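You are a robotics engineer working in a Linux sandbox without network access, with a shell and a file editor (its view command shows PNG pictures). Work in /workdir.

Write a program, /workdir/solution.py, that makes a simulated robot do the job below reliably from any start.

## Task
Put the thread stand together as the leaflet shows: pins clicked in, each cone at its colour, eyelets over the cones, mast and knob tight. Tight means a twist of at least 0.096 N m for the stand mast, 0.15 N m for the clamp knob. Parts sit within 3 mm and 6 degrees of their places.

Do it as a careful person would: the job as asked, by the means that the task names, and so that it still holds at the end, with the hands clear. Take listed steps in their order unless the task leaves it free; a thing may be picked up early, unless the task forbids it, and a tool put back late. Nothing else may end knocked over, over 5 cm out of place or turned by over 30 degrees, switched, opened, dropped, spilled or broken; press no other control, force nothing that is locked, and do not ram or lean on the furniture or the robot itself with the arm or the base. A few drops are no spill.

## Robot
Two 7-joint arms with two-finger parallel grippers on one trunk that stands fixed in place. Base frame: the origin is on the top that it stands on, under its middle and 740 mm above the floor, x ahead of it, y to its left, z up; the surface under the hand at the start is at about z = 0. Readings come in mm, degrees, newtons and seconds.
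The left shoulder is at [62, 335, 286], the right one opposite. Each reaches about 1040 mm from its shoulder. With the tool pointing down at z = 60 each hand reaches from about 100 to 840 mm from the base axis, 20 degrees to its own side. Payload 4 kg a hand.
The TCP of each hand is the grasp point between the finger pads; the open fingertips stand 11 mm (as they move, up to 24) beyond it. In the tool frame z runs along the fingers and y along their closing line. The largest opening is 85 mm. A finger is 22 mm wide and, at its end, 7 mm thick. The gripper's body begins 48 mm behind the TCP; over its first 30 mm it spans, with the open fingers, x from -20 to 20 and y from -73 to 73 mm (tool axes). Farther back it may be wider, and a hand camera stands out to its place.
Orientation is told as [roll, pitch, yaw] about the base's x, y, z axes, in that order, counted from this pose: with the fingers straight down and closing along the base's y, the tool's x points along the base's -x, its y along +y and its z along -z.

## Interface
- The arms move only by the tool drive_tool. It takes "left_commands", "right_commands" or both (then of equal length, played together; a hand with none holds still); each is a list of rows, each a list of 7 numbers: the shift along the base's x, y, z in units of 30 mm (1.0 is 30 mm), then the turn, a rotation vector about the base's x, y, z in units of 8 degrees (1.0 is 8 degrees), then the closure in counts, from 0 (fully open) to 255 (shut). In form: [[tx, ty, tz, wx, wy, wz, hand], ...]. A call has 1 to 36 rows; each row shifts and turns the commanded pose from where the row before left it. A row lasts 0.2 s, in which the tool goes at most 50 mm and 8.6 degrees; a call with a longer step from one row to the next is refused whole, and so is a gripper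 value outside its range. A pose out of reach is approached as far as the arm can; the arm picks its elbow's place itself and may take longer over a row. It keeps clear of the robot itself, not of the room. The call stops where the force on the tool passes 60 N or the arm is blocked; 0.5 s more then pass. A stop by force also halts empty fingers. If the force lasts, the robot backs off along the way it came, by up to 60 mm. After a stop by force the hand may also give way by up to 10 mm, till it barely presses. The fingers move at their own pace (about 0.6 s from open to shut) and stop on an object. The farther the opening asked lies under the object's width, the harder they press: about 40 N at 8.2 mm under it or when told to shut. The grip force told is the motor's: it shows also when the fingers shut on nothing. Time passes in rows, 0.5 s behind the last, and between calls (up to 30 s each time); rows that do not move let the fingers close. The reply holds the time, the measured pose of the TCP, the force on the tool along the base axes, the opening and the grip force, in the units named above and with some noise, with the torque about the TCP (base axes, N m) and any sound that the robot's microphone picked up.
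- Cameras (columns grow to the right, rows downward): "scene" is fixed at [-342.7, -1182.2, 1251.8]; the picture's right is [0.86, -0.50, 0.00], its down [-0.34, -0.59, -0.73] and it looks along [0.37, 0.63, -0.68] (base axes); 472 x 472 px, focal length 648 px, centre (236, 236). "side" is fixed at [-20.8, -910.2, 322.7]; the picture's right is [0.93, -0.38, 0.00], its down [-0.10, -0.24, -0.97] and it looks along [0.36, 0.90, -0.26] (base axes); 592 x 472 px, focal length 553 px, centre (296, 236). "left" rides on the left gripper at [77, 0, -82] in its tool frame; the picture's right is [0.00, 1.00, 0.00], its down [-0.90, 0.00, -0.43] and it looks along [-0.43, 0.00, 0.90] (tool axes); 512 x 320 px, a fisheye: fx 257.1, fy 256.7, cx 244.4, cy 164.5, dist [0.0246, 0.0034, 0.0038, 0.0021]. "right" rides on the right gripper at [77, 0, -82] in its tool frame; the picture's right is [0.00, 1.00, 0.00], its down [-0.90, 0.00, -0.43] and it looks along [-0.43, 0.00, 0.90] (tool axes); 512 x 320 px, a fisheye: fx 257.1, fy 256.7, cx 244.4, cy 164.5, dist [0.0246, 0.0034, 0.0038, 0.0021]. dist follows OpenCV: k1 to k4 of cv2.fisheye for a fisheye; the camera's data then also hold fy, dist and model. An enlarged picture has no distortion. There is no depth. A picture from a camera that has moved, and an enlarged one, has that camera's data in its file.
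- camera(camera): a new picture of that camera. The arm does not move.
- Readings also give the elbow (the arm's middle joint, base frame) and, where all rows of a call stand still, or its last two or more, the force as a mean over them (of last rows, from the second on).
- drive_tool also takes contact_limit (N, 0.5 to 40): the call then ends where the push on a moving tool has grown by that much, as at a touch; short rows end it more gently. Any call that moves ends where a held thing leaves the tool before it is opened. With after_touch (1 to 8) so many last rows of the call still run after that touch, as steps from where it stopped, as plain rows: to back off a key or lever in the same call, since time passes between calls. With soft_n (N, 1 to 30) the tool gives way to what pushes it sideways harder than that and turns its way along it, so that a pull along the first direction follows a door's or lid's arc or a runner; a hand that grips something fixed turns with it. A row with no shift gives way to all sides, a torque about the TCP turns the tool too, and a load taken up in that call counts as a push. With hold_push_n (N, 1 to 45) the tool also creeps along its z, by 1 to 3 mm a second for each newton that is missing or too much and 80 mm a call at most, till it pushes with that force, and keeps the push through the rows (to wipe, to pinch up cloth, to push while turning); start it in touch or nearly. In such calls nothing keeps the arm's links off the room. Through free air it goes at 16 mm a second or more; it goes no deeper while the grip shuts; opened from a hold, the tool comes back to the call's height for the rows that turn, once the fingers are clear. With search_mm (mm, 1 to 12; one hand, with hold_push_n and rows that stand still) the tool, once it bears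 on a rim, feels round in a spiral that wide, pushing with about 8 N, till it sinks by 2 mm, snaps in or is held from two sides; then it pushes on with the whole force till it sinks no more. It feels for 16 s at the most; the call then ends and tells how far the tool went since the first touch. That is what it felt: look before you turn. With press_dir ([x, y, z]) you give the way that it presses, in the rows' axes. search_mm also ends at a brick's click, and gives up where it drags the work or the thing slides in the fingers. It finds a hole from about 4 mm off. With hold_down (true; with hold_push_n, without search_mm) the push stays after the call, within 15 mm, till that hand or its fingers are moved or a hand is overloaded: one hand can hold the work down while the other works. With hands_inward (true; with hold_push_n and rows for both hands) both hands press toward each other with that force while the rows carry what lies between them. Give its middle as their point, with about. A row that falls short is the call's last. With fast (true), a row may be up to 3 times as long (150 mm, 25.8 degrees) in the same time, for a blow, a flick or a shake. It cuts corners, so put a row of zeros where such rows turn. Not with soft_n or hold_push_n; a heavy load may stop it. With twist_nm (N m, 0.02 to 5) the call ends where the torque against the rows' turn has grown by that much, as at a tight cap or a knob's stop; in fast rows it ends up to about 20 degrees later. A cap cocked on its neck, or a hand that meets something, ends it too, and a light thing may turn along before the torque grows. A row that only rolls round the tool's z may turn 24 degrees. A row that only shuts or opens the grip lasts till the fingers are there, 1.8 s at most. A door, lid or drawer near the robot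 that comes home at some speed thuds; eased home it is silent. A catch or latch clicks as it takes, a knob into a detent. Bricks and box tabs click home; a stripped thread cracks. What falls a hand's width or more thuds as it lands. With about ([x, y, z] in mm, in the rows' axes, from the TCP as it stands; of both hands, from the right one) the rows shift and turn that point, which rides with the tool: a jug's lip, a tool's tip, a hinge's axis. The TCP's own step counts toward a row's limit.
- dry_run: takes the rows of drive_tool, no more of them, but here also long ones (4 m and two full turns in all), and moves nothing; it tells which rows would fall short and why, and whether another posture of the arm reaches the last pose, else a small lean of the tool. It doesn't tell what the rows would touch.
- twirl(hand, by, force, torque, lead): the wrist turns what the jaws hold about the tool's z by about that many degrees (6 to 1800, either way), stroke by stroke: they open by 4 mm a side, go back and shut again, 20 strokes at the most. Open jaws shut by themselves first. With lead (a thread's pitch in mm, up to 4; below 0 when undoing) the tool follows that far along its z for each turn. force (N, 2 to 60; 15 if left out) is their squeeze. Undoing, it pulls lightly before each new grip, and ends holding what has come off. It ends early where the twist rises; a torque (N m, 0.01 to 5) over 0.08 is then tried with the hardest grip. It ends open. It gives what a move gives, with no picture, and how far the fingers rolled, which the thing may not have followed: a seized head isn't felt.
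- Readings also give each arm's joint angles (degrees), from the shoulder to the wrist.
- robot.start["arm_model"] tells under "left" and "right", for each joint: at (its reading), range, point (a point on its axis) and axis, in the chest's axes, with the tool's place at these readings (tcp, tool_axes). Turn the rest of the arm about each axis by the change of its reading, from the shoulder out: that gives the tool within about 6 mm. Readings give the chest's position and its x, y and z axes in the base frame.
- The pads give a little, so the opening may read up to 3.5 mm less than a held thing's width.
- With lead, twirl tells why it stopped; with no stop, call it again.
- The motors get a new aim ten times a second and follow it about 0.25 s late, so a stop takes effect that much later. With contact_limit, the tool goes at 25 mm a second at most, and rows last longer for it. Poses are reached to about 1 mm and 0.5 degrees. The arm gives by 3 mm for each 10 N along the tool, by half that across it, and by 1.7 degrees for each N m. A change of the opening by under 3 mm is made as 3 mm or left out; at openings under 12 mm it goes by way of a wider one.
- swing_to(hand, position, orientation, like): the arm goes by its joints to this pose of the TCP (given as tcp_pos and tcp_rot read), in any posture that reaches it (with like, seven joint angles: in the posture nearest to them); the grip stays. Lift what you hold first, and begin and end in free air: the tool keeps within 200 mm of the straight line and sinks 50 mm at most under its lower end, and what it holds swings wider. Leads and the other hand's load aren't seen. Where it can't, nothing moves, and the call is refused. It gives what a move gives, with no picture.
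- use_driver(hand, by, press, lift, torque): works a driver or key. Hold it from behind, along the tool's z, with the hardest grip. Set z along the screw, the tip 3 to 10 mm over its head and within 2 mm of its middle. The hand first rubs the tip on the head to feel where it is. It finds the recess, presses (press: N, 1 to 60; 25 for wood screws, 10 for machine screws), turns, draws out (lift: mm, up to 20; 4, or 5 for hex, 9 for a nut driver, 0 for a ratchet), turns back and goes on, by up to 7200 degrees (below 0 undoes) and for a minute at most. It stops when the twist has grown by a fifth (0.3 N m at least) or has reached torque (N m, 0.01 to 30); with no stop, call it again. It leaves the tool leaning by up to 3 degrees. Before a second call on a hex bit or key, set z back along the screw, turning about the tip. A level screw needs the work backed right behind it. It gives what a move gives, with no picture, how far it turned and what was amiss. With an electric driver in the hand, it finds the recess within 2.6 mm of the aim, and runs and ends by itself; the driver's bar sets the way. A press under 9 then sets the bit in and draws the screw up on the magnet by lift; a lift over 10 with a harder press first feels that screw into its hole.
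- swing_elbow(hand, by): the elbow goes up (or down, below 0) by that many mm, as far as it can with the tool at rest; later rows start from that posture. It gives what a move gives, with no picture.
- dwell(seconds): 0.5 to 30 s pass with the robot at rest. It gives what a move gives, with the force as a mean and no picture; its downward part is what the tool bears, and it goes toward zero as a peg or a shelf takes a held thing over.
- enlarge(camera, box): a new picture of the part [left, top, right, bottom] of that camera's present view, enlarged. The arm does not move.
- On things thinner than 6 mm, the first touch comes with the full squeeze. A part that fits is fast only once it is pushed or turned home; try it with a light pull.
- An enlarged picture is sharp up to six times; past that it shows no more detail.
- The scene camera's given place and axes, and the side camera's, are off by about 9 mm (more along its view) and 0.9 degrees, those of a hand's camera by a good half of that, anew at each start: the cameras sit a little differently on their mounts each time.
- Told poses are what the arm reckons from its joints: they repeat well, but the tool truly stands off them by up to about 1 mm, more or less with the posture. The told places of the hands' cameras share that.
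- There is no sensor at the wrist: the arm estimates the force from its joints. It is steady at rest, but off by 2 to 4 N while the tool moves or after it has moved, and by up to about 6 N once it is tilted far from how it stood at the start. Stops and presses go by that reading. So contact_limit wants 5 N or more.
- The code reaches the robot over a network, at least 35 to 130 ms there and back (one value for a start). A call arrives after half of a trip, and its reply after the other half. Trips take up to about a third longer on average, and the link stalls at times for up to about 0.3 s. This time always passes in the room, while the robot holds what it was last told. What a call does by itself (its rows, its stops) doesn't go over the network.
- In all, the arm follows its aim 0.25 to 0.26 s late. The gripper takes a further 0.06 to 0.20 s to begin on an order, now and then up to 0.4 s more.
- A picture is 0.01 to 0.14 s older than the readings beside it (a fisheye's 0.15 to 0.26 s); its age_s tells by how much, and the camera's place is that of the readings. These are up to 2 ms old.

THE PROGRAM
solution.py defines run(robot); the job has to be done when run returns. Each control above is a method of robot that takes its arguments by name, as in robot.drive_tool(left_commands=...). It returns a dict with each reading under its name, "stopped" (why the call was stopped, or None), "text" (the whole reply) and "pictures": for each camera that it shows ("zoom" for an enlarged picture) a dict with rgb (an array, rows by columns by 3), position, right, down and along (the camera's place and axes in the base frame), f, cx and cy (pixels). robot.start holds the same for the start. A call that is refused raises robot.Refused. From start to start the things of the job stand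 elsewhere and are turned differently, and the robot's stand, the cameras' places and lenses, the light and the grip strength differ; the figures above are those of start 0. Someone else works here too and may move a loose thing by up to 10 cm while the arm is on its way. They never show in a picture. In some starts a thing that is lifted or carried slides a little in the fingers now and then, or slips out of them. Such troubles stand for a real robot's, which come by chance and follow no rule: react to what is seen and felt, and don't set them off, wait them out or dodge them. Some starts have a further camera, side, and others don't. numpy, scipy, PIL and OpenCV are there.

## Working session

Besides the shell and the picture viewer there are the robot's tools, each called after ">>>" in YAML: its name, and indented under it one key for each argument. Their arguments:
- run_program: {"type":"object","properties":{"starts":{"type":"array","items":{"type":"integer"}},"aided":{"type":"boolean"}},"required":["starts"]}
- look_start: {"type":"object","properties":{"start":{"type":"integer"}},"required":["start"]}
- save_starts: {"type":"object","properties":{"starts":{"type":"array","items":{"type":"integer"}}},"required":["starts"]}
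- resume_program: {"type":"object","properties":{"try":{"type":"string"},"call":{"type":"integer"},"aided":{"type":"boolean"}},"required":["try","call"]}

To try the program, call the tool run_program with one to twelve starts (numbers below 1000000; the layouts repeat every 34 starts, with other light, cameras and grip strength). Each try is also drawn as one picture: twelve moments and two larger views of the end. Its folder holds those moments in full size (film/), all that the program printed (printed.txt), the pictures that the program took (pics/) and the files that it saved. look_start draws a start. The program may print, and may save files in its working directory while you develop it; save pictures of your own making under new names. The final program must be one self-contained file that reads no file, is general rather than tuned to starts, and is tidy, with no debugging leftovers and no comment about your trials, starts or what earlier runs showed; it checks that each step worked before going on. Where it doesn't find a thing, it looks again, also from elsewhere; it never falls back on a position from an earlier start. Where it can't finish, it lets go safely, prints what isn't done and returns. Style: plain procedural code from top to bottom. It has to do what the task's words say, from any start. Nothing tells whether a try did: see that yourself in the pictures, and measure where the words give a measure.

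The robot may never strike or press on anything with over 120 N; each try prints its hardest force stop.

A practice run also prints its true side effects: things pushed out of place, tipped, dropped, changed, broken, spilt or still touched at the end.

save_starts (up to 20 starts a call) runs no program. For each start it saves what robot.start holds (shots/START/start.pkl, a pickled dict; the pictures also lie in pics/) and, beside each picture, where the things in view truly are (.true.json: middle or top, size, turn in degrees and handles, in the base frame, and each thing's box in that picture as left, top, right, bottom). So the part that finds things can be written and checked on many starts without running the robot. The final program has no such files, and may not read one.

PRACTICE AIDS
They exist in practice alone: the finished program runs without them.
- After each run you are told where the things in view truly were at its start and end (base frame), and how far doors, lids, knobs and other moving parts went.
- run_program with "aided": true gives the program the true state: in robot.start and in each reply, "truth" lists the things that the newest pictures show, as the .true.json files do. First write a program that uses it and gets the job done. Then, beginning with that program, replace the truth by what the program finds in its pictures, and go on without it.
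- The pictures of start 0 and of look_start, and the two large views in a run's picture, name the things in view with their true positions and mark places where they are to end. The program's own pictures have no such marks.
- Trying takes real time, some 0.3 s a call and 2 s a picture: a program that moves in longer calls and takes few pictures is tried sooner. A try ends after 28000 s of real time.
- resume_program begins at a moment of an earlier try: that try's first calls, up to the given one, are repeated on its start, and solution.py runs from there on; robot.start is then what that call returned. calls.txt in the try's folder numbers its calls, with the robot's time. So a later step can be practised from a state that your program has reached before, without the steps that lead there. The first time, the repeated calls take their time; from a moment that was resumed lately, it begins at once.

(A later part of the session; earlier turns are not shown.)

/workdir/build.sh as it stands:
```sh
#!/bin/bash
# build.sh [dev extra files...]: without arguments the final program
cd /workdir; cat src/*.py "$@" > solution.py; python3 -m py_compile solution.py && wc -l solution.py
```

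```bash
cd /workdir && cat src/68_plan.py src/70_handle.py
```

```text
def grip_of(thing):
    return GRIPS[thing["kind"].split()[-1]]


def held_as(thing, tool):
    """A resting thing's pose in the tool's frame. A pin's ends are alike: the one nearer the hand counts as its top."""
    grip = relative(tool, thing["pose"])
    return joined(grip, (100.0 * UP, turn([180, 0, 0]))) if thing["kind"] == "pin" and grip[1][2, 2] > 0.0 else grip


def level_pitch(grip):
    """The pitch of the tool at which what it holds stands upright."""
    return heading([-grip[1][2, 2], grip[1][0, 2]])


def holding_pose(target, grip):
    """The tool's pose that brings a thing, held at the grip's pose in the tool's frame, to the target."""
    axes = target[1] @ grip[1].T
    return target[0] - axes @ grip[0], axes


def grasp_pose(point, depth, width, yaw, pitch):
    """The tool's pose that pinches a point with the fingertips some depth under it. Leaning, it uses their low corner."""
    axes, lean = tool_axes(yaw, pitch), math.radians(abs(pitch))
    inward = min(11.0, depth / max(2.0 * math.sin(lean), 1e-6))
    contact = [-np.sign(pitch) * (11.0 - inward), 0.0, fingertip(width) - (depth - inward * math.sin(lean)) / math.cos(lean)]
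    return point - axes @ contact, axes


def pick_options(job, thing, pitch):
    """Ways to take a thing, in groups that hold it alike, each with the floor under the fingers.

    A way is the tool's pose in the grip, lifted, and on the approach."""
    grip, shape, pose = grip_of(thing), SHAPES[thing["kind"]], pose_of(job, thing)
    standing, bearing = pose[1][2, 2] > 0.8, heading(pose[1][:, 2 if "round" in shape else 1])
    yaw_groups = [np.arange(0.0, 360.0, 15.0)] if "round" in shape and abs(pose[1][2, 2]) > 0.99 else [[bearing], [bearing + 180.0]]
    groups = []
    for contact, yaws in itertools.product([grip["contact"]] if standing else grip["lying"], yaw_groups):
        point = out_of(pose, np.array([0.0, grip["aside"], contact]))
        floor = floor_under(job, point)
        depth = min(grip["depth"], point[2] - floor - 1.5) if standing else min(14.0, point[2] - floor - 0.5)
        grasps = [grasp_pose(point, depth, grip["width"], yaw, pitch) for yaw in yaws]
        if depth > 2.0 and gap_to_blocks(hand_blocks(grip["open"]), into(grasps[0], out_of(pose, shape["solid"]))) > 2.0:
            groups.append((floor, [[grasp, shifted(grasp, LIFT * UP), *(shifted(grasp, 32.0 * UP - back * grasp[1][:, 2]) for back in (0, 35, 70))]
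                                   for grasp in grasps]))
    return groups


def shortfall(thing, grip, seat):
    """How far above its seat a thing must be let go, so that the pin through it does not meet the hand."""
    pin = SHAPES["pin"]["solid"] + [0, 0, 5.0 - seat[2]] if grip_of(thing)["entry"] == PIN_TOP else np.zeros((0, 3))
    return next(short for short in np.arange(0.0, 200.0) if gap_to_blocks(hand_blocks(85.0), out_of(grip, pin - short * UP)) > 3.0)


def seat_options(job, thing, grip, seat):
    """Ways to seat a held thing: for each the tool's pose as it lets go, as the thing enters, and above the whole stand."""
    target, entry = joined(job["base"]["pose"], upright(*seat)), grip_of(thing)["entry"]
    above = max(entry, *(part["pose"][0][2] + SHAPES[part["kind"]]["blocks"][:, 5].max() for part in seated(job) + [job["base"]]))
    rises = (shortfall(thing, grip, seat), entry - seat[2] + HOVER, above - seat[2] + 35.0)
    yaws = np.arange(0.0, 360.0, 15.0) if "round" in SHAPES[thing["kind"]] else [0.0]
    poses = [holding_pose((target[0], turn([0, 0, yaw]) @ target[1]), grip) for yaw in yaws]
    return [[shifted(pose, rise * UP) for rise in rises] for pose in poses]


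def table_options(job, hand, thing, grip, pitch):
    """Ways to put a held thing down on a free spot of the table: for each the tool's pose there and above."""
    taken, options = cKDTree(obstacles(job, [thing])[:, :2]), []
    for radius in (340.0, 420.0, 500.0, 580.0, 660.0):
        spots = np.array([from_polar(job, hand, bearing, radius, WRIST)[0] for bearing in range(-64, 65, 4)])
        room = np.min([taken.query(spots[:, :2])[0], *(level - spots @ normal - 40.0 for normal, level in job["edges"])], axis=0)
        for yaw in np.arange(0.0, 360.0, 30.0) if room.max() > 55.0 else ():
            axes = tool_axes(yaw, pitch)
            solid = out_of(grip, SHAPES[thing["kind"]]["solid"]) @ axes.T
            place = spots[room.argmax()] - np.r_[solid[:, :2].mean(axis=0), solid[:, 2].min()]
            if taken.query((solid + place)[::3, :2])[0].min() > 25.0:
                options.append([(place, axes), (place + LIFT * UP, axes)])
    return options


def lean_cost(pitch):
    return 5.0 * (abs(pitch) > 3.0) + 0.4 * abs(pitch) + (pitch / 12.0) ** 2 + 0.15 * max(0.0, -pitch)


def plan_place(job, hand, thing, grip, seat, limit=np.inf):
    """The best way (or None) to bring a held thing to its seat or, with no seat, to the table, and the strain of that.

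    On the table it is to stand as nearly upright as the hand can turn it, but a rod that was lying is laid down again."""
    level, rod, opening = level_pitch(grip), thing["kind"] in RODS, grip_of(thing)["open"] - 4.0
    if seat is not None:
        cost = lean_cost(level) + (0.0 if abs(level) < grip_of(thing)["lean"] + 4.0 else 60.0 if rod and abs(level) < 72.0 else np.inf)
        points = obstacles(job, [thing, job["base"]] + seated(job, seat))
        if cost >= limit:
            return None, np.inf
        poses, more = easiest(job, hand, seat_options(job, thing, grip, seat), opening, points, BASE_TOP, limit - cost)
        return poses, cost + more if poses else np.inf
    wanted, best = level - 90.0 * np.sign(level) if rod and abs(level) > 20.0 else level, (None, limit)
    for pitch in np.unique(np.clip(wanted * np.linspace(0.0, 1.0, 7), -45.0, 55.0))[::-1 if wanted > 0 else 1]:
        cost = lean_cost(pitch) + 3.0 * abs(wanted - pitch) + 100.0 * (abs(wanted - pitch) > 25.0)
        if cost < best[1]:
            poses, more = easiest(job, hand, table_options(job, hand, thing, grip, pitch), opening, obstacles(job, [thing]), 0.0, best[1] - cost)
            best = (poses, cost + more) if poses else best
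    return best


def plan(job, thing, seat):
    """The least strain with which a thing is taken and placed, and the hand and the two ways for that."""
    best = (np.inf, None, None, None)
    if seat is not None and thing["kind"] not in RODS and thing["pose"][1][2, 2] < 0.97:
        return best
    points = {0.0: obstacles(job, [thing]), BASE_TOP: obstacles(job, [thing, job["base"]])}
    for pitch in sorted(np.arange(-70.0, 71.0, 5.0), key=lean_cost):
        cost = lean_cost(pitch)
        for (floor, group), hand in itertools.product(pick_options(job, thing, pitch) if cost < best[0] else [], HANDS):
            picking, more = easiest(job, hand, group, grip_of(thing)["open"], points[floor], floor, best[0] - cost)
            placing, last = plan_place(job, hand, thing, held_as(thing, picking[0]), seat, best[0] - cost - more) if picking else (None, 0.0)
            if placing:
                best = (cost + more + last, hand, picking, placing)
    return best


PIN_TOP, HOVER, LIFT = 105.0, 3.5, 95.0
RODS = ("pin", "mast")
GRIPS = {kind: dict(zip(("contact", "depth", "aside", "lying", "width", "open", "lean", "entry", "ring", "dip"), values)) for kind, values in {
    "pin": (82.0, 18.5, 0.0, (16.0, 30.0, 44.0, 56.0, 70.0, 84.0), 8.0, 28.0, 15.0, BASE_TOP, 4.5, 8.0),
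    "pad": (6.5, 5.0, 0.0, (4.5,), 43.0, 74.0, 40.0, PIN_TOP, 3.0, 6.5),
    "insert": (12.0, 6.0, 0.0, (10.0,), 34.0, 54.0, 40.0, PIN_TOP, 3.0, 8.0),
    "cone": (58.0, 6.0, 0.0, (42.0, 56.0), 46.8, 68.0, 40.0, PIN_TOP, None, 8.0),
    "mast": (180.0, 22.4, 0.0, (70.0, 110.0, 145.0, 180.0), 16.0, 36.0, 0.0, 34.0, 3.0, 7.0),
    "bar": (6.0, 4.5, -24.3, (5.0,), 14.0, 36.0, 30.0, 242.0, 2.1, 8.0),
    "knob": (10.0, 6.5, 0.0, (8.0,), 25.6, 48.0, 0.0, 242.0, 2.1, 5.0)}.items()}


def close_on(job, hand, thing):
    """Shut the fingers. Tells whether they have met a thing of the right width; if not, they open again."""
    grip = grip_of(thing)
    reply = set_opening(job, hand, 0.0)
    if abs(reply[hand + "_opening"] - grip["width"]) < 3.0 + 0.12 * grip["width"] and reply[hand + "_gripper_force"] > SLACK_GRIP:
        return True
    set_opening(job, hand, grip["open"])
    return False


def ease_grip(job, hand):
    """A firm grip squashes a pad's hole. Ease it, while the pad still lies, till it is only just held."""
    for count in range(4):
        if count:
            set_opening(job, hand, 64.0)
            set_opening(job, hand, 0.0)
        reply = set_opening(job, hand, PAD_OPENING)
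        if abs(reply[hand + "_opening"] - PAD_OPENING - 0.5) < 1.0 and reply[hand + "_gripper_force"] > 1.0:
            return


def pick(job, hand, thing, poses):
    """Take a thing, with a look at it from afar and one from close by, and lift it clear."""
    was, least = thing["pose"], 0.45 if thing["pose"][1][2, 2] > 0.999 else 0.3
    job["closure"][hand] = closure_for(grip_of(thing)["open"])
    travel(job, hand, poses[-1])
    for width, rises in ((4.0 if thing["on"] == "rack" else 9.0, (32.0, 12.0)), (2.5, (12.0, 0.0))):
        look_at(job, hand, thing, width, least)
        grasp = joined(thing["pose"], relative(was, poses[0]))
        touched = lead(job, hand, [shifted(grasp, rise * UP) for rise in rises], step=5.0, still=REST, contact_limit=8.0)
        if touched and tool_pose(job, hand)[0][2] > grasp[0][2] + 2.0:
            break
        settle(job, hand, shifted(grasp, rises[-1] * UP + touched * UP))
    place, axes = held_as(thing, tool_pose(job, hand))
    if tool_pose(job, hand)[0][2] > grasp[0][2] + 2.5 or not close_on(job, hand, thing):
        thing["on"] = None
        job["shunned"][hand].append(grasp)
        nudge(job, hand, 60.0 * UP, step=15.0)
        raise Mishap(f"the fingers did not get round the {thing['kind']}")
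    if thing["kind"] == "pad":
        ease_grip(job, hand)
    thing.update(on=hand, pose=(place * [1, 0, 1], axes), taken=True, finds=[])
    nudge(job, hand, 32.0 * UP, step=6.0)
    lead(job, hand, [shifted(grasp, LIFT * UP)], step=20.0, still=2)
    measure_grip(job, hand)


def put_down(job, hand):
    """Set the held thing down on a free spot of the table, where it has to be sought afresh."""
    thing = held_by(job, hand)
    for _ in range(2):
        poses, _ = plan_place(job, hand, thing, thing["pose"], None)
        if poses is None:
            raise Mishap(f"there is no place to put the {thing['kind']} down")
        make_room(job, hand, poses)
        travel(job, hand, poses[-1])
        measure_grip(job, hand)
    lead(job, hand, [shifted(poses[0], -2.0 * UP)], step=4.0, still=1, contact_limit=6.0)
    thing.update({"pose": pose_of(job, thing), "on": None, "at tip": False})
    set_opening(job, hand, grip_of(thing)["open"])
    lead(job, hand, [poses[-1]], step=10.0)


def step_aside(job, hand, thing, over, centre):
    """A shift from the pose over a point, away from the camera's side, after which nothing in the hand hides that point."""
    shape, toward = SHAPES[thing["kind"]], unit(over[1][:, 0] * [1, 1, 0])
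    extent, points = (shape["solid"] @ joined(over, thing["pose"])[1].T @ toward).max(), centre + ring(8.0, 0.0)
    for distance in np.arange(11.0, 60.0, 5.0):
        tool = shifted(over, 6.0 * UP - (extent + distance) * toward)
        eye, held = hand_camera(job, hand, tool)["place"], joined(tool, thing["pose"])
        hidden = hidden_by_fingers({"tool": tool, "opening": job["now"][hand + "_opening"]}, points, eye).any()
        if not hidden and not ("round" in shape and hidden_by_part(shape["profile"], into(held, points), into(held, eye), 1.0).any()):
            break
    return tool[0] - over[0]


def bring_over(job, hand, thing, seat):
    """Carry the held thing to its seat, and measure the seat and the grip. Gives the thing's pose as it meets the entry."""
    grip = grip_of(thing)
    poses, _ = plan_place(job, hand, thing, thing["pose"], seat)
    planned = relative(job["base"]["pose"], joined(poses[-1], thing["pose"]))
    make_room(job, hand, poses)
    travel(job, hand, poses[-1])
    look_at(job, hand, job["base"], 9.0, 0.4)
    measure_grip(job, hand)
    entry = joined(job["base"]["pose"], (np.r_[seat[:2], grip["entry"]], planned[1]))
    high = holding_pose(joined(job["base"]["pose"], planned), thing["pose"])
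    if not grip["ring"] or (thing["kind"] in RODS and level_pitch(thing["pose"]) < -32.0):
        lead(job, hand, [high], step=15.0)
        return entry
    over = holding_pose(shifted(entry, HOVER * UP), thing["pose"])
    beside = step_aside(job, hand, thing, over, entry[0])
    lead(job, hand, [shifted(high, beside), shifted(over, beside)], step=20.0, still=REST)
    found = find_ring(job, hand, entry[0], grip["ring"], 4.0)
    entry = entry if found is None else (found, entry[1])
    lead(job, hand, [holding_pose(shifted(entry, (HOVER + 6.0) * UP), thing["pose"])], step=15.0)
    return entry


def thread_on(job, hand, thing, entry):
    """Lower the held thing till it has entered. Where it meets a rim, look at the grip again and try gently to the side.

    A leaning hand's camera judges distance poorly, so the tries then spread farther along its view."""
    closing, spread = unit(holding_pose(entry, thing["pose"])[1][:, 1] * [1, 1, 0]), 1.0 + abs(level_pitch(thing["pose"])) / 14.0
    tries = sorted(((1.6 * i + 0.8 * j, 1.4 * j) for i in range(-6, 7) for j in range(-2, 3)), key=lambda aside: math.hypot(aside[0] / spread, aside[1]))
    for count, (along, across) in enumerate(tries[:1] + tries[:19]):
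        start = holding_pose(shifted(entry, along * np.cross(closing, UP) + across * closing + HOVER * UP), thing["pose"])
        lead(job, hand, [start], step=10.0, still=2)
        settle(job, hand, start, thing["pose"][0])
        nudge(job, hand, -(HOVER + grip_of(thing)["dip"]) * UP, step=1.0, still=2, contact_limit=5.0)
        sunk = entry[0][2] - pose_of(job, thing)[0][2]
        if sunk > 3.0:
            return
        nudge(job, hand, (sunk + HOVER + 16.0 * (count % 5 == 0)) * UP, step=8.0, still=REST * (count % 5 == 0))
        if count % 5 == 0:
            measure_grip(job, hand)
    raise Mishap(f"the {thing['kind']} does not go on")


def thread_pad(job, hand, pad, entry):
    """Put a pad over its pin's tip in one quick move and look whether it went on, or came loose there.

    A miss shifts it in the fingers. The next try then aims a little to the side, if need be with a new grip."""
    was, misses = pad["pose"], pad.get("misses", 0)
    aside = holding_pose(entry, was)[1] @ PAD_AIMS[misses % len(PAD_AIMS)]
    start = holding_pose(shifted(entry, np.r_[aside[:2], 1.5]), was)
    lead(job, hand, [shifted(start, 0.5 * UP)], step=5.0, still=2)
    settle(job, hand, start, was[0], 0.2)
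    pad["at tip"] = True
    reply = drive(job, hand, [shifted(aimed_pose(job, hand), -(1.5 + grip_of(pad)["dip"]) * UP)], still=2)
    share = measure_grip(job, hand)
    place, axes = pose_of(job, pad)
    if (entry[0][2] - place[2] > 2.5 and axes[2, 2] > 0.94) if share > 0.55 else reply[hand + "_gripper_force"] < SLACK_GRIP:
        pad["pose"] = was
        return
    pad["misses"] = misses + 1
    lead(job, hand, [shifted(start, 10.0 * UP)], step=2.0, still=REST)
    if measure_grip(job, hand) < 0.9 or misses % 2 or pose_of(job, pad)[1][2, 2] < 0.995:
        job["shunned"][hand].append(start)
        put_down(job, hand)
    raise Mishap("the pad missed its pin")


def let_go(job, hand, thing, seat):
    """Open the fingers round a seated thing and draw them up clear of it."""
    thing.update(on="stand", pose=upright(*seat))
    nudge(job, hand, max(0.0, tool_pose(job, hand)[0][2] - aimed_pose(job, hand)[0][2]) * UP, contact_limit=40.0)
    set_opening(job, hand, grip_of(thing)["open"] - 4.0)
    top = max(grip_of(thing)["entry"], seat[2] + SHAPES[thing["kind"]]["blocks"][:, 5].max())
    nudge(job, hand, (top + 60.0 - aimed_pose(job, hand)[0][2]) * UP, step=15.0, still=REST)


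def reach_in(job, hands, options, opening, without):
    """Bring the handiest of some empty hands to a pose at the stand, after a look at the base.

    Each option lists that pose and the approach to it. Gives the hand and the option's poses as corrected."""
    choices = [(*easiest(job, hand, options, opening, obstacles(job, without, None if len(hands) > 1 else other(hand)), BASE_TOP), hand) for hand in hands]
    poses, _, hand = min(choices, key=lambda entry: entry[1])
    if poses is None:
        raise Mishap("no hand gets to its place at the stand")
    if len(hands) > 1:
        ease_arm(job, hand)
        make_room(job, hand, poses)
    job["closure"][hand], was = closure_for(opening), job["base"]["pose"]
    travel(job, hand, poses[-1])
    look_at(job, hand, job["base"], 6.0, 0.3)
    poses = [joined(job["base"]["pose"], relative(was, pose)) for pose in poses]
    if lead(job, hand, poses[::-1], step=5.0, still=2, contact_limit=8.0):
        job["shunned"][hand].append(poses[0])
        raise Mishap(f"the {hand} hand met something at the stand")
    settle(job, hand, poses[0])
    return hand, poses


PAD_OPENING = 53.0
PAD_AIMS = [(0.0, 0.0, 0.0), (0.0, 0.0, 0.0), (0.0, 0.8, 0.0), (0.0, -0.8, 0.0), (0.8, 0.0, 0.0), (-0.8, 0.0, 0.0)]
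```

```bash
cd /workdir && cat src/80_steps.py; cat dev/harness4.py
```

```text
def part_at(job, kind, seat):
    return next((thing for thing in seated(job, seat) if thing["kind"] == kind), None)


def take_part(job, kind, seat):
    """Get a part of a kind into a hand so that it can go to its seat, if need be by way of a better spot on the table.

    Gives that part, or the one that turns out to be at the seat already."""
    for _ in range(4):
        if job["base"]["on"] is None:
            find_again(job, job["base"])
        parts = [thing for thing in job["things"] if thing["kind"] == kind and thing["on"] != "stand"]
        for thing in parts:
            if thing["on"] in HANDS and plan_place(job, thing["on"], thing, thing["pose"], seat)[0]:
                return thing
            if thing["on"] in HANDS:
                put_down(job, thing["on"])
            if thing["on"] is None and (thing["pose"] is not None or all(part["on"] is None for part in parts)):
                find_again(job, thing, seat)
        if part_at(job, kind, seat):
            return part_at(job, kind, seat)
        for goal in (seat, None):
            plans = [(*plan(job, thing, goal), thing) for thing in parts if thing["on"]]
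            _, hand, picking, placing, thing = min(plans, key=lambda entry: entry[0], default=[None] * 5)
            if hand:
                break
        else:
            for thing in parts:
                thing["on"] = thing["on"] if thing["on"] == "rack" else None
            raise Mishap(f"no hand can take the {kind}")
        ease_arm(job, hand)
        make_room(job, hand, picking + placing)
        pick(job, hand, thing, picking)
        if goal is None:
            put_down(job, hand)
    raise Mishap(f"the {kind} cannot be brought to its seat")


def fetch(job, kind, seat):
    """Start a part of a kind into its seat. Gives the hand that still holds it (None if it was there before) and the part."""
    thing = part_at(job, kind, seat) or take_part(job, kind, seat)
    if thing["on"] == "stand":
        return None, thing
    hand = thing["on"]
    entry = bring_over(job, hand, thing, seat)
    job["heard"] = ""
    (thread_pad if kind == "pad" else thread_on)(job, hand, thing, entry)
    return hand, thing


def push_home(job, hand, lowest):
    """Press down in short pushes till a click is heard, the push is hard, or the tool is at its lowest. Tells of the click."""
    for _ in range(24):
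        if "snap" in job["heard"] or job["now"][hand + "_force"][2] > 50.0 or tool_pose(job, hand)[0][2] < lowest:
            break
        nudge(job, hand, -3.0 * UP, step=1.0, contact_limit=30.0)
    if "snap" in job["heard"]:
        nudge(job, hand, -1.5 * UP, step=1.0, contact_limit=30.0)
    return "snap" in job["heard"]


def point_at_pin(job, seat, rise):
    """Bring shut fingertips over the pin at a seat. Gives the hand, its pose there and its pose higher up."""
    top = out_of(job["base"]["pose"], np.r_[seat[:2], PIN_TOP + fingertip(0.0)])
    options = [[(top + height * UP, tool_axes(yaw)) for height in (rise, 80.0)] for yaw in np.arange(0.0, 360.0, 15.0)]
    return reach_in(job, empty_hands(job), options, 0.0, seated(job, seat))


def click_pin(job, seat):
    """Push a pin in as it is held; if it does not click so, press on its top with the shut fingertips."""
    hand, pin = fetch(job, "pin", seat)
    if hand:
        pin["fast"] = push_home(job, hand, 55.0)
        let_go(job, hand, pin, seat)
    if pin.get("fast"):
        return
    hand, poses = point_at_pin(job, seat, 9.0)
    job["heard"] = ""
    clicked = push_home(job, hand, poses[0][0][2] - 14.0)
    above_home = tool_pose(job, hand)[0][2] - poses[0][0][2] + 9.0
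    lead(job, hand, [poses[-1]], step=15.0)
    pin["fast"] = clicked or abs(above_home) < 1.5
    if not pin["fast"] and above_home < 0.0:
        pin.update(pose=pose_of(job, pin), on=None)
    if not pin["fast"]:
        raise Mishap("the pin does not click in")


def tap_pad(job, seat):
    """A pad that was lost at its pin may be perched on the tip. A light tap levels it, and it slides down."""
    for pad in job["things"]:
        if pad["on"] is None and pad.pop("at tip", False):
            hand, poses = point_at_pin(job, seat, 28.0)
            nudge(job, hand, -27.0 * UP, step=2.0, still=2, contact_limit=5.0)
            lead(job, hand, [poses[-1]], step=15.0)


def stack_part(job, kind, seat):
    """Lower a pad, an insert or a cone along its pin, which may lean a little, and see that it has come to its seat."""
    tap_pad(job, seat)
    hand, thing = fetch(job, kind, seat)
    if not hand:
        return
    foot = out_of(job["base"]["pose"], seat + shortfall(thing, thing["pose"], seat) * UP)
    share = np.interp(foot[2], [0.0, PIN_TOP], [0.7, 0.0])
    way = (foot - out_of(aimed_pose(job, hand), thing["pose"][0])) * [share, share, 1.0]
    thing.update(on="stand", pose=upright(*seat))
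    with contextlib.suppress(Mishap):
        nudge(job, hand, way, step=5.0, still=1, contact_limit=6.0)
        let_go(job, hand, thing, seat)
    confirm(job, hand, thing)


def hold_screw(job, kind, seat):
    """Have a screwed part on its thread and a hand squarely round it, taking it anew if need be. Gives the hand and the part."""
    hand, thing = fetch(job, kind, seat)
    grip, resting = grip_of(thing), seat + SCREWS[kind]["thread"] * UP
    if hand:
        nudge(job, hand, -6.0 * UP, step=1.0, contact_limit=6.0)
        slid = thing["pose"][0][2] - (grip["contact"] - grip["depth"] + fingertip(grip["width"]))
        if abs(level_pitch(thing["pose"])) < 2.0 and abs(slid) < 4.0:
            thing.update(on="stand", pose=upright(*resting))
            return hand, thing
        let_go(job, hand, thing, resting)
    if not thing.get("fast"):
        thing["pose"] = upright(*resting)
    hand, _ = reach_in(job, HANDS, [way[:2] for way in pick_options(job, thing, 0.0)[0][1]], grip["open"], seated(job, seat))
    if not close_on(job, hand, thing):
        thing.update(pose=pose_of(job, thing), on=None)
        raise Mishap(f"the {kind} is not on its thread")
    return hand, thing


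def twirl(job, hand, thing, by):
    screw = SCREWS[thing["kind"]]
    reply = call(job, "twirl", hand=hand, by=by, force=20, torque=screw["torque"] * (1.0 if by > 0 else 2.0), lead=math.copysign(screw["lead"], by))
    job["aim"][hand], job["closure"][hand] = None, closure_for(reply[hand + "_opening"])
    thing["turned"] = thing.get("turned", 0.0) + math.copysign(reply["fingers rolled"], by)
    return reply["stopped"] or ""


def screw_tight(job, hand, thing):
    """Turn a part till the twist has risen to its torque, and try again if that comes before the end of its thread."""
    screw, early = SCREWS[thing["kind"]], 0
    for _ in range(8):
        stopped = twirl(job, hand, thing, 900)
        early += "torque" in stopped
        if "torque" in stopped and (thing["turned"] > 330.0 * screw["thread"] / screw["lead"] or early == 3):
            thing["fast"] = True
            return
        if stopped and "torque" not in stopped:
            break
    raise Mishap(f"the {thing['kind']} does not get tight")


def screw_mast(job, seat):
    hand, mast = hold_screw(job, "mast", seat)
    screw_tight(job, hand, mast)
    let_go(job, hand, mast, seat)


def measure_bar(job, hand, bar):
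    """How far the guide bar is turned from its place over the cones, in degrees."""
    look_at(job, hand, job["base"], 6.0, 0.3)
    askew = heading(confirm(job, hand, bar)[1][:, 0])
    bar["pose"] = upright(*bar["pose"][0], askew)
    return askew


def lay_bar(job, seat):
    hand, bar = fetch(job, "bar", seat)
    if hand:
        nudge(job, hand, (out_of(job["base"]["pose"], seat)[2] - 1.0 - pose_of(job, bar)[0][2]) * UP, step=2.0, contact_limit=6.0)
        let_go(job, hand, bar, seat)
        measure_bar(job, hand, bar)


def fork_options(bar):
    """Ways to straddle an end of the guide bar with the fingers: for each the tool's pose at the bar and drawn back."""
    options = []
    for end, pitch in itertools.product((-1, 1), (-50.0, -45.0, -55.0, -40.0, -60.0)):
        axes = bar[1] @ tool_axes(90.0 + 90.0 * end, pitch)
        pose = (out_of(bar, np.array([80.0 * end, -41.9, -7.0])) - axes @ [11.0, 0.0, fingertip(FORK)], axes)
        options.append([pose, shifted(pose, 45.0 * UP - 20.0 * axes[:, 2])])
    return options


def clamp_bar(job, seat):
    """Tighten the knob while the other hand keeps the guide bar from turning with it, and see that the bar is square."""
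    hand, knob = hold_screw(job, "knob", seat)
    bar, helper = part_at(job, "bar", seat), other(hand)
    job["shunned"][hand].append(tool_pose(job, hand))
    _, poses = reach_in(job, [helper], fork_options(pose_of(job, bar)), FORK + 24.0, seated(job, seat))
    set_opening(job, helper, FORK)
    if knob.get("fast"):
        twirl(job, hand, knob, -90)
    was, bar["pose"] = pose_of(job, bar), upright(*bar["pose"][0], bar.get("allowance", 0.0))
    poses = [joined(pose_of(job, bar), relative(was, pose)) for pose in poses]
    lead(job, helper, poses[:1], step=2.0, still=2, contact_limit=8.0)
    screw_tight(job, hand, knob)
    set_opening(job, helper, FORK + 24.0)
    lead(job, helper, poses[1:], step=10.0)
    let_go(job, hand, knob, seat)
    make_room(job, hand, [tool_pose(job, hand)])
    askew = measure_bar(job, hand, bar)
    bar["allowance"] = float(np.clip(bar.get("allowance", 0.0) - askew, -4.0, 4.0))
    bar["tries"] = bar.get("tries", 0) + 1
    if abs(askew) > 0.7 + 0.4 * bar["tries"]:
        raise Mishap(f"the guide bar is {askew:.1f} degrees askew")


def steps(job):
    """The leaflet's steps in their order: what each is called, what does it and with which arguments."""
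    marks = list(zip(job["colours"], SEATS))
    return ([(f"the pin at the {colour} mark", click_pin, [np.array([x, 0, 5.0])]) for colour, x in marks]
            + [(f"the {kind} at the {colour} mark", stack_part, [kind, np.array([x, 0, z])])
               for kind, z in (("pad", BASE_TOP), ("insert", 29.0)) for colour, x in marks]
            + [(f"the {colour} cone", stack_part, [colour + " cone", np.array([x, 0, 29.0])]) for colour, x in marks]
            + [(f"the {name}", action, [np.array([0, 56.0, z])])
               for name, action, z in (("mast", screw_mast, BASE_TOP), ("guide bar", lay_bar, 220.0), ("knob", clamp_bar, 230.0))])


def new_job(robot):
    start = robot.start
    kinds = ["base", "leaflet", "rack", "bar", *(colour + " cone" for colour in COLOURS), *["pad"] * 4, *["insert"] * 4, "knob", *["pin"] * 4, "mast"]
    things = [{"kind": kind, "on": None, "pose": None} for kind in kinds]
    job = {"robot": robot, "now": start, "things": things, "base": things[0], "edges": [], "walls": [], "heard": "", "overviews": 0,
           "aim": {hand: None for hand in HANDS}, "closure": {hand: 0.0 for hand in HANDS}, "shunned": {hand: [] for hand in HANDS},
           "mount": {hand: np.zeros(6) for hand in HANDS}, "shoulder": {}, "mirror": {}, "lens": {}}
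    for hand in HANDS:
        points = start["arm_model"][hand]["point"]
        job["shoulder"][hand] = np.array([*points[0][:2], points[1][2]]) + start["chest position"]
        job["mirror"][hand] = np.where(np.arange(7) % 2, 1.0, -np.sign(start["arm_model"][hand]["axis"][0][2]))
        take_picture(job, hand)
    return job


def loosen_grips(job):
    """Open fingers that carry nothing but are still shut, so that they take nothing along."""
    for hand in HANDS:
        if not held_by(job, hand) and (job["now"][hand + "_gripper_force"] > 1.0 or job["now"][hand + "_opening"] < 20.0):
            set_opening(job, hand, min(85.0, job["now"][hand + "_opening"] + 20.0))


def attempt(job, name, action, arguments, tries=8):
    """Do a step, and go on from where it stands when something goes wrong. Tells whether it is done."""
    job["shunned"] = {hand: [] for hand in HANDS}
    for _ in range(tries):
        try:
            loosen_grips(job)
            action(job, *arguments)
            return True
        except Mishap as mishap:
            print(f"{name}: {mishap}")
    return False


def park(job, hand):
    """Put down whatever is still held and take the hand well clear."""
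    if held_by(job, hand):
        put_down(job, hand)
    home = from_polar(job, hand, 0.0, 290.0, 780.0)
    make_room(job, hand, [home])
    travel(job, hand, home)


def run(robot):
    job = new_job(robot)
    raise_hands(job)
    if not any(attempt(job, "the first look", survey, [variant], 1) for variant in range(3)):
        print("not done: any of it, for the parts were not found")
        return
    work = steps(job)
    while work and attempt(job, *work[0]):
        work.pop(0)
    for hand in HANDS:
        attempt(job, "clearing the hands", park, [hand], 3)
    if work:
        print("not done:", ", ".join(name for name, _, _ in work))


FORK = 12.8
SCREWS = {"mast": {"thread": 4.6, "lead": 1.25, "torque": 0.15}, "knob": {"thread": 5.3, "lead": 1.0, "torque": 0.23}}


import sys,pickle,time,traceback
A=np.array; np.set_printoptions(suppress=True,precision=1,linewidth=200)
_run=run; J={}; N=[0]; CALLS=[0]; MISH=[]; _print=print
def print(*a):
    s=' '.join(str(x) for x in a); MISH.append(s); log('PRINT',s)
def log(*a): _print(f"[{CALLS[0]} {J['job']['now']['t'] if J else 0:.0f}]",*a,file=LOG)
def st(job,h):
    r=job['now']; return f"{h[0]} {A(r[h+'_tcp_pos'])} {A(r[h+'_tcp_rot'])} F{A(r[h+'_force'])} op {r[h+'_opening']}/{r[h+'_gripper_force']} q{[int(x) for x in r[h+'_joint angles']]}"
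_call=call
def call(job,control,**k):
    J['job']=job; r=_call(job,control,**k); CALLS[0]+=1
    extra=[l for l in r['text'].split('\n') if l.startswith(('heard','stopped','the ','fingers','strokes')) or 'reach' in l or 'short' in l]
    h=k.get('hand') or ('left' if 'left_commands' in k else 'right')
    if control not in('camera','enlarge') and (extra or 'contact_limit' in k or control!='drive_tool'): log('  ',control[:5],st(job,h),[e[:135] for e in extra])
    if r.get('truth'): J['truth']=r['truth']
    return r
def dump(job,pic,shape,pose,tag,screens=()):
    cam=camera_of(pic,job['mount'][pic['hand']]); e=visible_edges(pic,cam,shape,pose,screens); im=pic['rgb'].copy()
    for u,v in project(cam,out_of(pose,e[:,:3])): cv2.circle(im,(int(round(u*8)),int(round(v*8))),7,(0,255,0),-1,cv2.LINE_AA,3)
    cv2.imwrite(f'o{CALLS[0]:03d}_{tag}.jpg',im[...,::-1],[1,80])
def kind_of(shape): return next((k for k,s in SHAPES.items() if s is shape),'ring').split()[-1]
def slim(p): return {k:v for k,v in p.items() if k!='slopes'}
def tilt(p): return math.degrees(math.acos(np.clip(p[1][2,2],-1,1)))
_fit=fit_on_table
def fit_on_table(job,pictures,shape,pose,width,screens=()):
    p2,s=_fit(job,pictures,shape,pose,width,screens)
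    if len(pictures)==1 and not J.get('quiet'):
        log('fit',kind_of(shape),p2[0],f'{heading(p2[1][:,0]):.1f} d',p2[0]-pose[0],f'share {s:.2f}'); dump(job,pictures[0],shape,p2,kind_of(shape),screens)
    return p2,s
_free=fit_freely
def fit_freely(job,pictures,shape,pose,width,screens=()):
    q=J.get('quiet'); J['quiet']=True; p2,s=_free(job,pictures,shape,pose,width,screens); J['quiet']=q
    if not q:
        log('free',kind_of(shape),p2[0],f'{heading(p2[1][:,0]):.1f} tilt {tilt(p2):.1f} d',p2[0]-pose[0],f'share {s:.2f}'); dump(job,pictures[0],shape,p2,'free',screens)
        pickle.dump(dict(P=[slim(p) for p in pictures],mount=job['mount'],kind=next(k for k,v in SHAPES.items() if v is shape),pose=pose,screens=screens),open(f'free{CALLS[0]:03d}.pkl','wb'))
    return p2,s
_spot=spot
def spot(job,view,kind,taken,fallen=False):
    J['quiet']=True; t0=time.process_time(); p,s=_spot(job,view,kind,taken,fallen); J['quiet']=False
    log('SPOTF' if fallen else 'spot',kind,None if p is None else (p[0],round(heading(p[1][:,0])),round(tilt(p))),f'{s:.2f} cpu {time.process_time()-t0:.0f}')
    if fallen and p is not None and len(view['pictures'])<4: dump(job,view['pictures'][0],SHAPES[kind],p,'spot')
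    return p,s
_view=table_view
def table_view(job,pictures,low,high,known=None):
    pickle.dump(dict(P=[slim(p) for p in pictures],mount=job['mount'],low=low,high=high,known=None,things=job['things'],shoulder=job['shoulder'],edges=job['edges']),open(f'view{CALLS[0]:03d}.pkl','wb')); return _view(job,pictures,low,high,known)
_mount=fit_mount
def fit_mount(job,hand,pictures,base):
    J['quiet']=True; r=_mount(job,hand,pictures,base); J['quiet']=False; log('mount',hand,len(pictures),job['mount'][hand],r[0][0],f'{r[1]:.2f}'); return r
TN={'pad':'felt pad','insert':'cone insert','bar':'guide bar','cone':'thread cone','pin':'spool pin','mast':'mast','knob':'knob'}
_held=fit_held
def fit_held(job,pic,kind,grip):
    g,s=_held(job,pic,kind,grip); P=joined(pic['tool'],g); dump(job,pic,SHAPES[kind],P,'held')
    pickle.dump(dict(pic=slim(pic),mount=job['mount'],kind=kind,grip=grip),open(f'held{CALLS[0]:03d}.pkl','wb'))
    c=out_of(P,A([0,-25.75,5]) if kind=='bar' else A([0,0,SHAPES[kind]['blocks'][0,5]/2])); tr=''
    T=[t for t in J.get('truth',[]) if TN[kind.split()[-1]] in t['name']]
    if T:
        t=min(T,key=lambda t:np.linalg.norm(t['centre']-c)); tr=f"true off {(t['centre']-c)@pic['tool'][1]} tilt {t['tilt']}"
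    log('held',kind,g[0],'d',g[0]-grip[0],f'tilt {tilt(P):.1f} share {s:.2f}',tr); return g,s
def stilt(tool,g): return math.degrees(math.asin((tool[1]@g[1])[:,2]@unit(np.cross(tool[1][:,1],UP))))
_hpad=fit_held_pad
def fit_held_pad(job,pic,grip):
    g,s=_hpad(job,pic,grip); P=joined(pic['tool'],g); dump(job,pic,SHAPES['pad'],(P[0],P[1]*[1,(pic['opening']+.3)/58,1]),'held')
    pickle.dump(dict(pic=slim(pic),mount=job['mount'],kind='pad',grip=grip),open(f'held{CALLS[0]:03d}.pkl','wb'))
    c=out_of(P,4.5*UP); tr=''; T=[t for t in J.get('truth',[]) if 'felt' in t['name']]; J['share']=s
    if T:
        t=min(T,key=lambda t:np.linalg.norm(t['centre']-c)); tr=f"true off {(t['centre']-c)@pic['tool'][1]} tilt {t['tilt']}"
    log('held pad',g[0],'d',g[0]-grip[0],f"tilt {stilt(pic['tool'],g):.1f} share {s:.2f} op {pic['opening']}",tr); return g,s
_pick=pick
def pick(job,hand,thing,poses):
    log('PICK',thing['kind'],hand,thing['pose'][0],'yaw,pitch',A(tool_angles(poses[0][1])[:2])); _pick(job,hand,thing,poses); log('  picked',st(job,hand))
_plan=plan
def plan(job,thing,seat):
    t0=time.process_time(); r=_plan(job,thing,seat); log('plan',thing['kind'],'table' if seat is None else 'seat',f'{r[0]:.1f}',r[1],f'cpu {time.process_time()-t0:.0f}'); return r
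_bring=bring_over
def bring_over(job,hand,thing,seat):
    r=_bring(job,hand,thing,seat); log('  over',r[0]); return r
_put=put_down
def put_down(job,hand):
    log('PUT DOWN',hand); _put(job,hand)
_again=find_again
def find_again(job,thing,seat=None):
    log('FIND AGAIN',thing['kind']); _again(job,thing,seat); log('  found',thing['on'],thing['pose'][0],round(tilt(thing['pose'])))
_bar=measure_bar
def measure_bar(job,hand,bar):
    a=_bar(job,hand,bar); T={t['name']:t for t in J.get('truth',[])}
    log('BAR askew',round(a,2),[(n,t.get('turn'),t.get('tilt')) for n,t in T.items() if 'guide' in n or 'base' in n]); return a
_attempt=attempt
def attempt(job,name,action,arguments,tries=8):
    log('=====',name); pickle.dump(dict({k:v for k,v in job.items() if k!='robot'},now={k:v for k,v in job['now'].items() if k not in('pictures','truth')},step=name),open(f'job{CALLS[0]:03d}.pkl','wb')); return _attempt(job,name,action,arguments,tries)
def run(robot):
    global LOG
    LOG=open('log.txt','w',buffering=1); t0=time.time()
    try: (dev_run if 'dev_run' in globals() else _run)(robot)
    except Exception: log(traceback.format_exc()); MISH.append(traceback.format_exc()[-300:])
    _print('; '.join(MISH)[:500],f'real {time.time()-t0:.0f}')
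_tp=thread_pad
def thread_pad(job,hand,pad,entry):
    m=pad.get('misses',0); y=pad['pose'][0][1]
    try: _tp(job,hand,pad,entry); log('PADTRY',hand,m,f"y {y:.1f} ok share {J['share']:.2f}",st(job,hand)[:60])
    except Mishap as e: log('PADTRY',hand,m,f'y {y:.1f} MISS',e); raise
_ease=ease_grip
def ease_grip(job,hand):
    c=CALLS[0]; _ease(job,hand); log('  ease',CALLS[0]-c,job['now'][hand+'_opening'],job['now'][hand+'_gripper_force'])
```

```bash
cd /workdir && ./build.sh dev/harness4.py dev/x11.py
```

```text
2032 solution.py
```

>>> run_program:
  starts: [112,113]
  aided: true

```text
start 112: the program ran to its end; ended at 4429 s after 1904 calls; force stops 0; side effects: none; picture: runs/038_start112/film.png
truly, at the start (base frame, mm): stand base middle [331.0, -148.0, 17.0], turned -84.0 degrees; felt pad middle [149.0, -441.0, 5.0], turned -158.0 degrees; cone insert middle [169.0, 23.0, 22.0], turned -70.0 degrees; thread cone middle [553.0, 324.0, 54.0], turned 42.0 degrees; felt pad middle [183.0, -338.0, 5.0], turned -57.0 degrees; cone insert middle [279.0, 151.0, 22.0], turned 101.0 degrees; thread cone middle [468.0, 105.0, 54.0], turned 0.0 degrees; felt pad middle [602.0, -423.0, 5.0], turned 27.0 degrees; cone insert middle [171.0, -119.0, 22.0], turned -50.0 degrees; thread cone middle [326.0, 345.0, 54.0], turned 132.0 degrees; felt pad middle [304.0, -462.0, 5.0], turned -151.0 degrees; cone insert middle [250.0, 290.0, 22.0], turned -89.0 degrees; thread cone middle [432.0, 203.0, 54.0], turned -110.0 degrees; guide bar middle [467.0, -74.0, 5.0], turned -92.0 degrees; spool pin middle [495.0, -310.0, 56.0], turned 0.0 degrees; spool pin middle [495.0, -355.0, 56.0], turned 0.0 degrees
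truly, at the end (base frame, mm): stand base middle [331.0, -148.0, 17.0], turned -84.0 degrees; felt pad middle [322.0, -189.0, 25.0], turned -47.0 degrees; cone insert middle [313.0, -110.0, 51.0], turned -48.0 degrees; thread cone middle [304.0, -31.0, 83.0], turned -12.0 degrees; felt pad middle [314.0, -111.0, 25.0], turned -65.0 degrees; cone insert middle [304.0, -30.0, 51.0], turned 106.0 degrees; thread cone middle [313.0, -110.0, 83.0], turned -39.0 degrees; felt pad middle [602.0, -423.0, 5.0], turned 27.0 degrees; thread cone middle [322.0, -190.0, 83.0], turned 162.0 degrees; felt pad middle [304.0, -30.0, 25.0], turned -73.0 degrees; cone insert middle [250.0, 290.0, 22.0], turned -89.0 degrees; thread cone middle [432.0, 203.0, 54.0], turned -110.0 degrees; guide bar middle [467.0, -74.0, 5.0], turned -92.0 degrees; spool pin middle [304.0, -30.0, 55.0], turned 52.0 degrees; spool pin middle [494.0, -355.0, 56.0], turned -1.0 degrees; spool pin middle [314.0, -110.0, 55.0], turned -39.0 degrees
FAILED the mast; FAILED the pin at the blue mark real 3892

start 113: the program ran to its end; ended at 4338 s after 2018 calls; force stops 0; side effects: none; picture: runs/038_start113/film.png
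truly, at the start (base frame, mm): stand base middle [222.0, 62.0, 17.0], turned 51.0 degrees; felt pad middle [383.0, -441.0, 5.0], turned 161.0 degrees; cone insert middle [524.0, 15.0, 22.0], turned -151.0 degrees; thread cone middle [469.0, 488.0, 54.0], turned 1.0 degrees; felt pad middle [387.0, -189.0, 5.0], turned -25.0 degrees; cone insert middle [250.0, 280.0, 22.0], turned -57.0 degrees; thread cone middle [387.0, 323.0, 54.0], turned 86.0 degrees; felt pad middle [595.0, -259.0, 5.0], turned 164.0 degrees; cone insert middle [522.0, 219.0, 22.0], turned 4.0 degrees; thread cone middle [335.0, 418.0, 54.0], turned -128.0 degrees; felt pad middle [433.0, -285.0, 5.0], turned 8.0 degrees; cone insert middle [157.0, 265.0, 22.0], turned -173.0 degrees; thread cone middle [466.0, 398.0, 54.0], turned 167.0 degrees; guide bar middle [432.0, 118.0, 5.0], turned -87.0 degrees; spool pin middle [495.0, -110.0, 56.0], turned 0.0 degrees; spool pin middle [495.0, -155.0, 56.0], turned 0.0 degrees
truly, at the end (base frame, mm): stand base middle [222.0, 62.0, 17.0], turned 51.0 degrees; felt pad middle [258.0, 85.0, 25.0], turned -120.0 degrees; cone insert middle [449.0, -132.0, 15.0], turned -150.0 degrees; thread cone middle [158.0, -40.0, 83.0], turned 4.0 degrees; felt pad middle [208.0, 22.0, 25.0], turned -51.0 degrees; cone insert middle [208.0, 22.0, 51.0], turned -52.0 degrees; thread cone middle [207.0, 22.0, 83.0], turned -13.0 degrees; felt pad middle [157.0, -40.0, 25.0], turned 169.0 degrees; cone insert middle [157.0, -39.0, 51.0], turned -125.0 degrees; thread cone middle [257.0, 84.0, 83.0], turned 118.0 degrees; felt pad middle [309.0, 146.0, 25.0], turned 55.0 degrees; cone insert middle [258.0, 85.0, 51.0], turned -106.0 degrees; thread cone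 middle [466.0, 398.0, 54.0], turned 167.0 degrees; guide bar middle [431.0, 118.0, 5.0], turned -88.0 degrees; spool pin middle [157.0, -40.0, 55.0], turned -9.0 degrees; spool pin middle [309.0, 146.0, 55.0], turned -35.0 degrees
FAILED the mast; FAILED the insert at the blue mark real 3553
```

```bash
cd /workdir && cat dev/E && W=170 dev/E 038_start112 | head -120
```

```text
#!/bin/bash
# compact event log
grep -E "DROP|PRINT|FAILED|found|PUT DOWN|Trace|Error" runs/$1/log.txt | sed -E 's/ +/ /g; s/PRINT //; s/the //g' | cut -c1-${W:-110} | awk '{k=$0; sub(/^\[[0-9 ]*\] */,"",k); if(k==p||k==q){n++}else{if(n)print "   +"n; n=0; print $0}; q=p; p=k} END{if(n)print "   +"n}'
[101 167] DROP pin [ 389.8 -348.5 68.8]
[103 170] pin at red mark: pin slipped out of right hand
[274 598] found table [ 530. -424.3 3.2] 88
[375 767] pin at blue mark: fingers did not get round pin
[565 1244] found table [ -31.8 -254.5 0. ] 0
[571 1264] pin at blue mark: pin is not where it was
[751 1674] found table [ 578.5 -397.4 0. ] 0
   +1
[925 2131] found table [ 602.4 -392.7 3.5] 90
   +1
[1112 2610] found table [ 482.1 -505.5 0. ] 0
   +1
[1116 2626] FAILED pin at blue mark
[1145 2682] pad at red mark: pad slipped out of right hand
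[1154 2696] found table [ 299.7 -468.9 0. ] 0
[1404 3123] yellow cone: yellow cone slipped out of left hand
[1451 3212] found table [358.5 341.8 28. ] 95
[1466 3242] PUT DOWN left
[1519 3352] found table [560.4 331.6 0. ] 0
[1568 3441] DROP mast [ 496.7 -390. 120. ]
[1570 3444] mast: mast slipped out of right hand
[1600 3534] found table [ 528.6 -489.6 7.3] 83
[1600 3534] mast: no hand can take mast
[1628 3628] found table [ 533.4 -292.2 24.1] 95
   +1
[1717 3866] found table [-32.7 61. 0. ] 0
[1723 3912] mast: mast is not where it was
[1894 4386] found table [ 540. -487.9 7.7] 90
[1894 4386] mast: no hand can take mast
[1894 4386] FAILED mast
```

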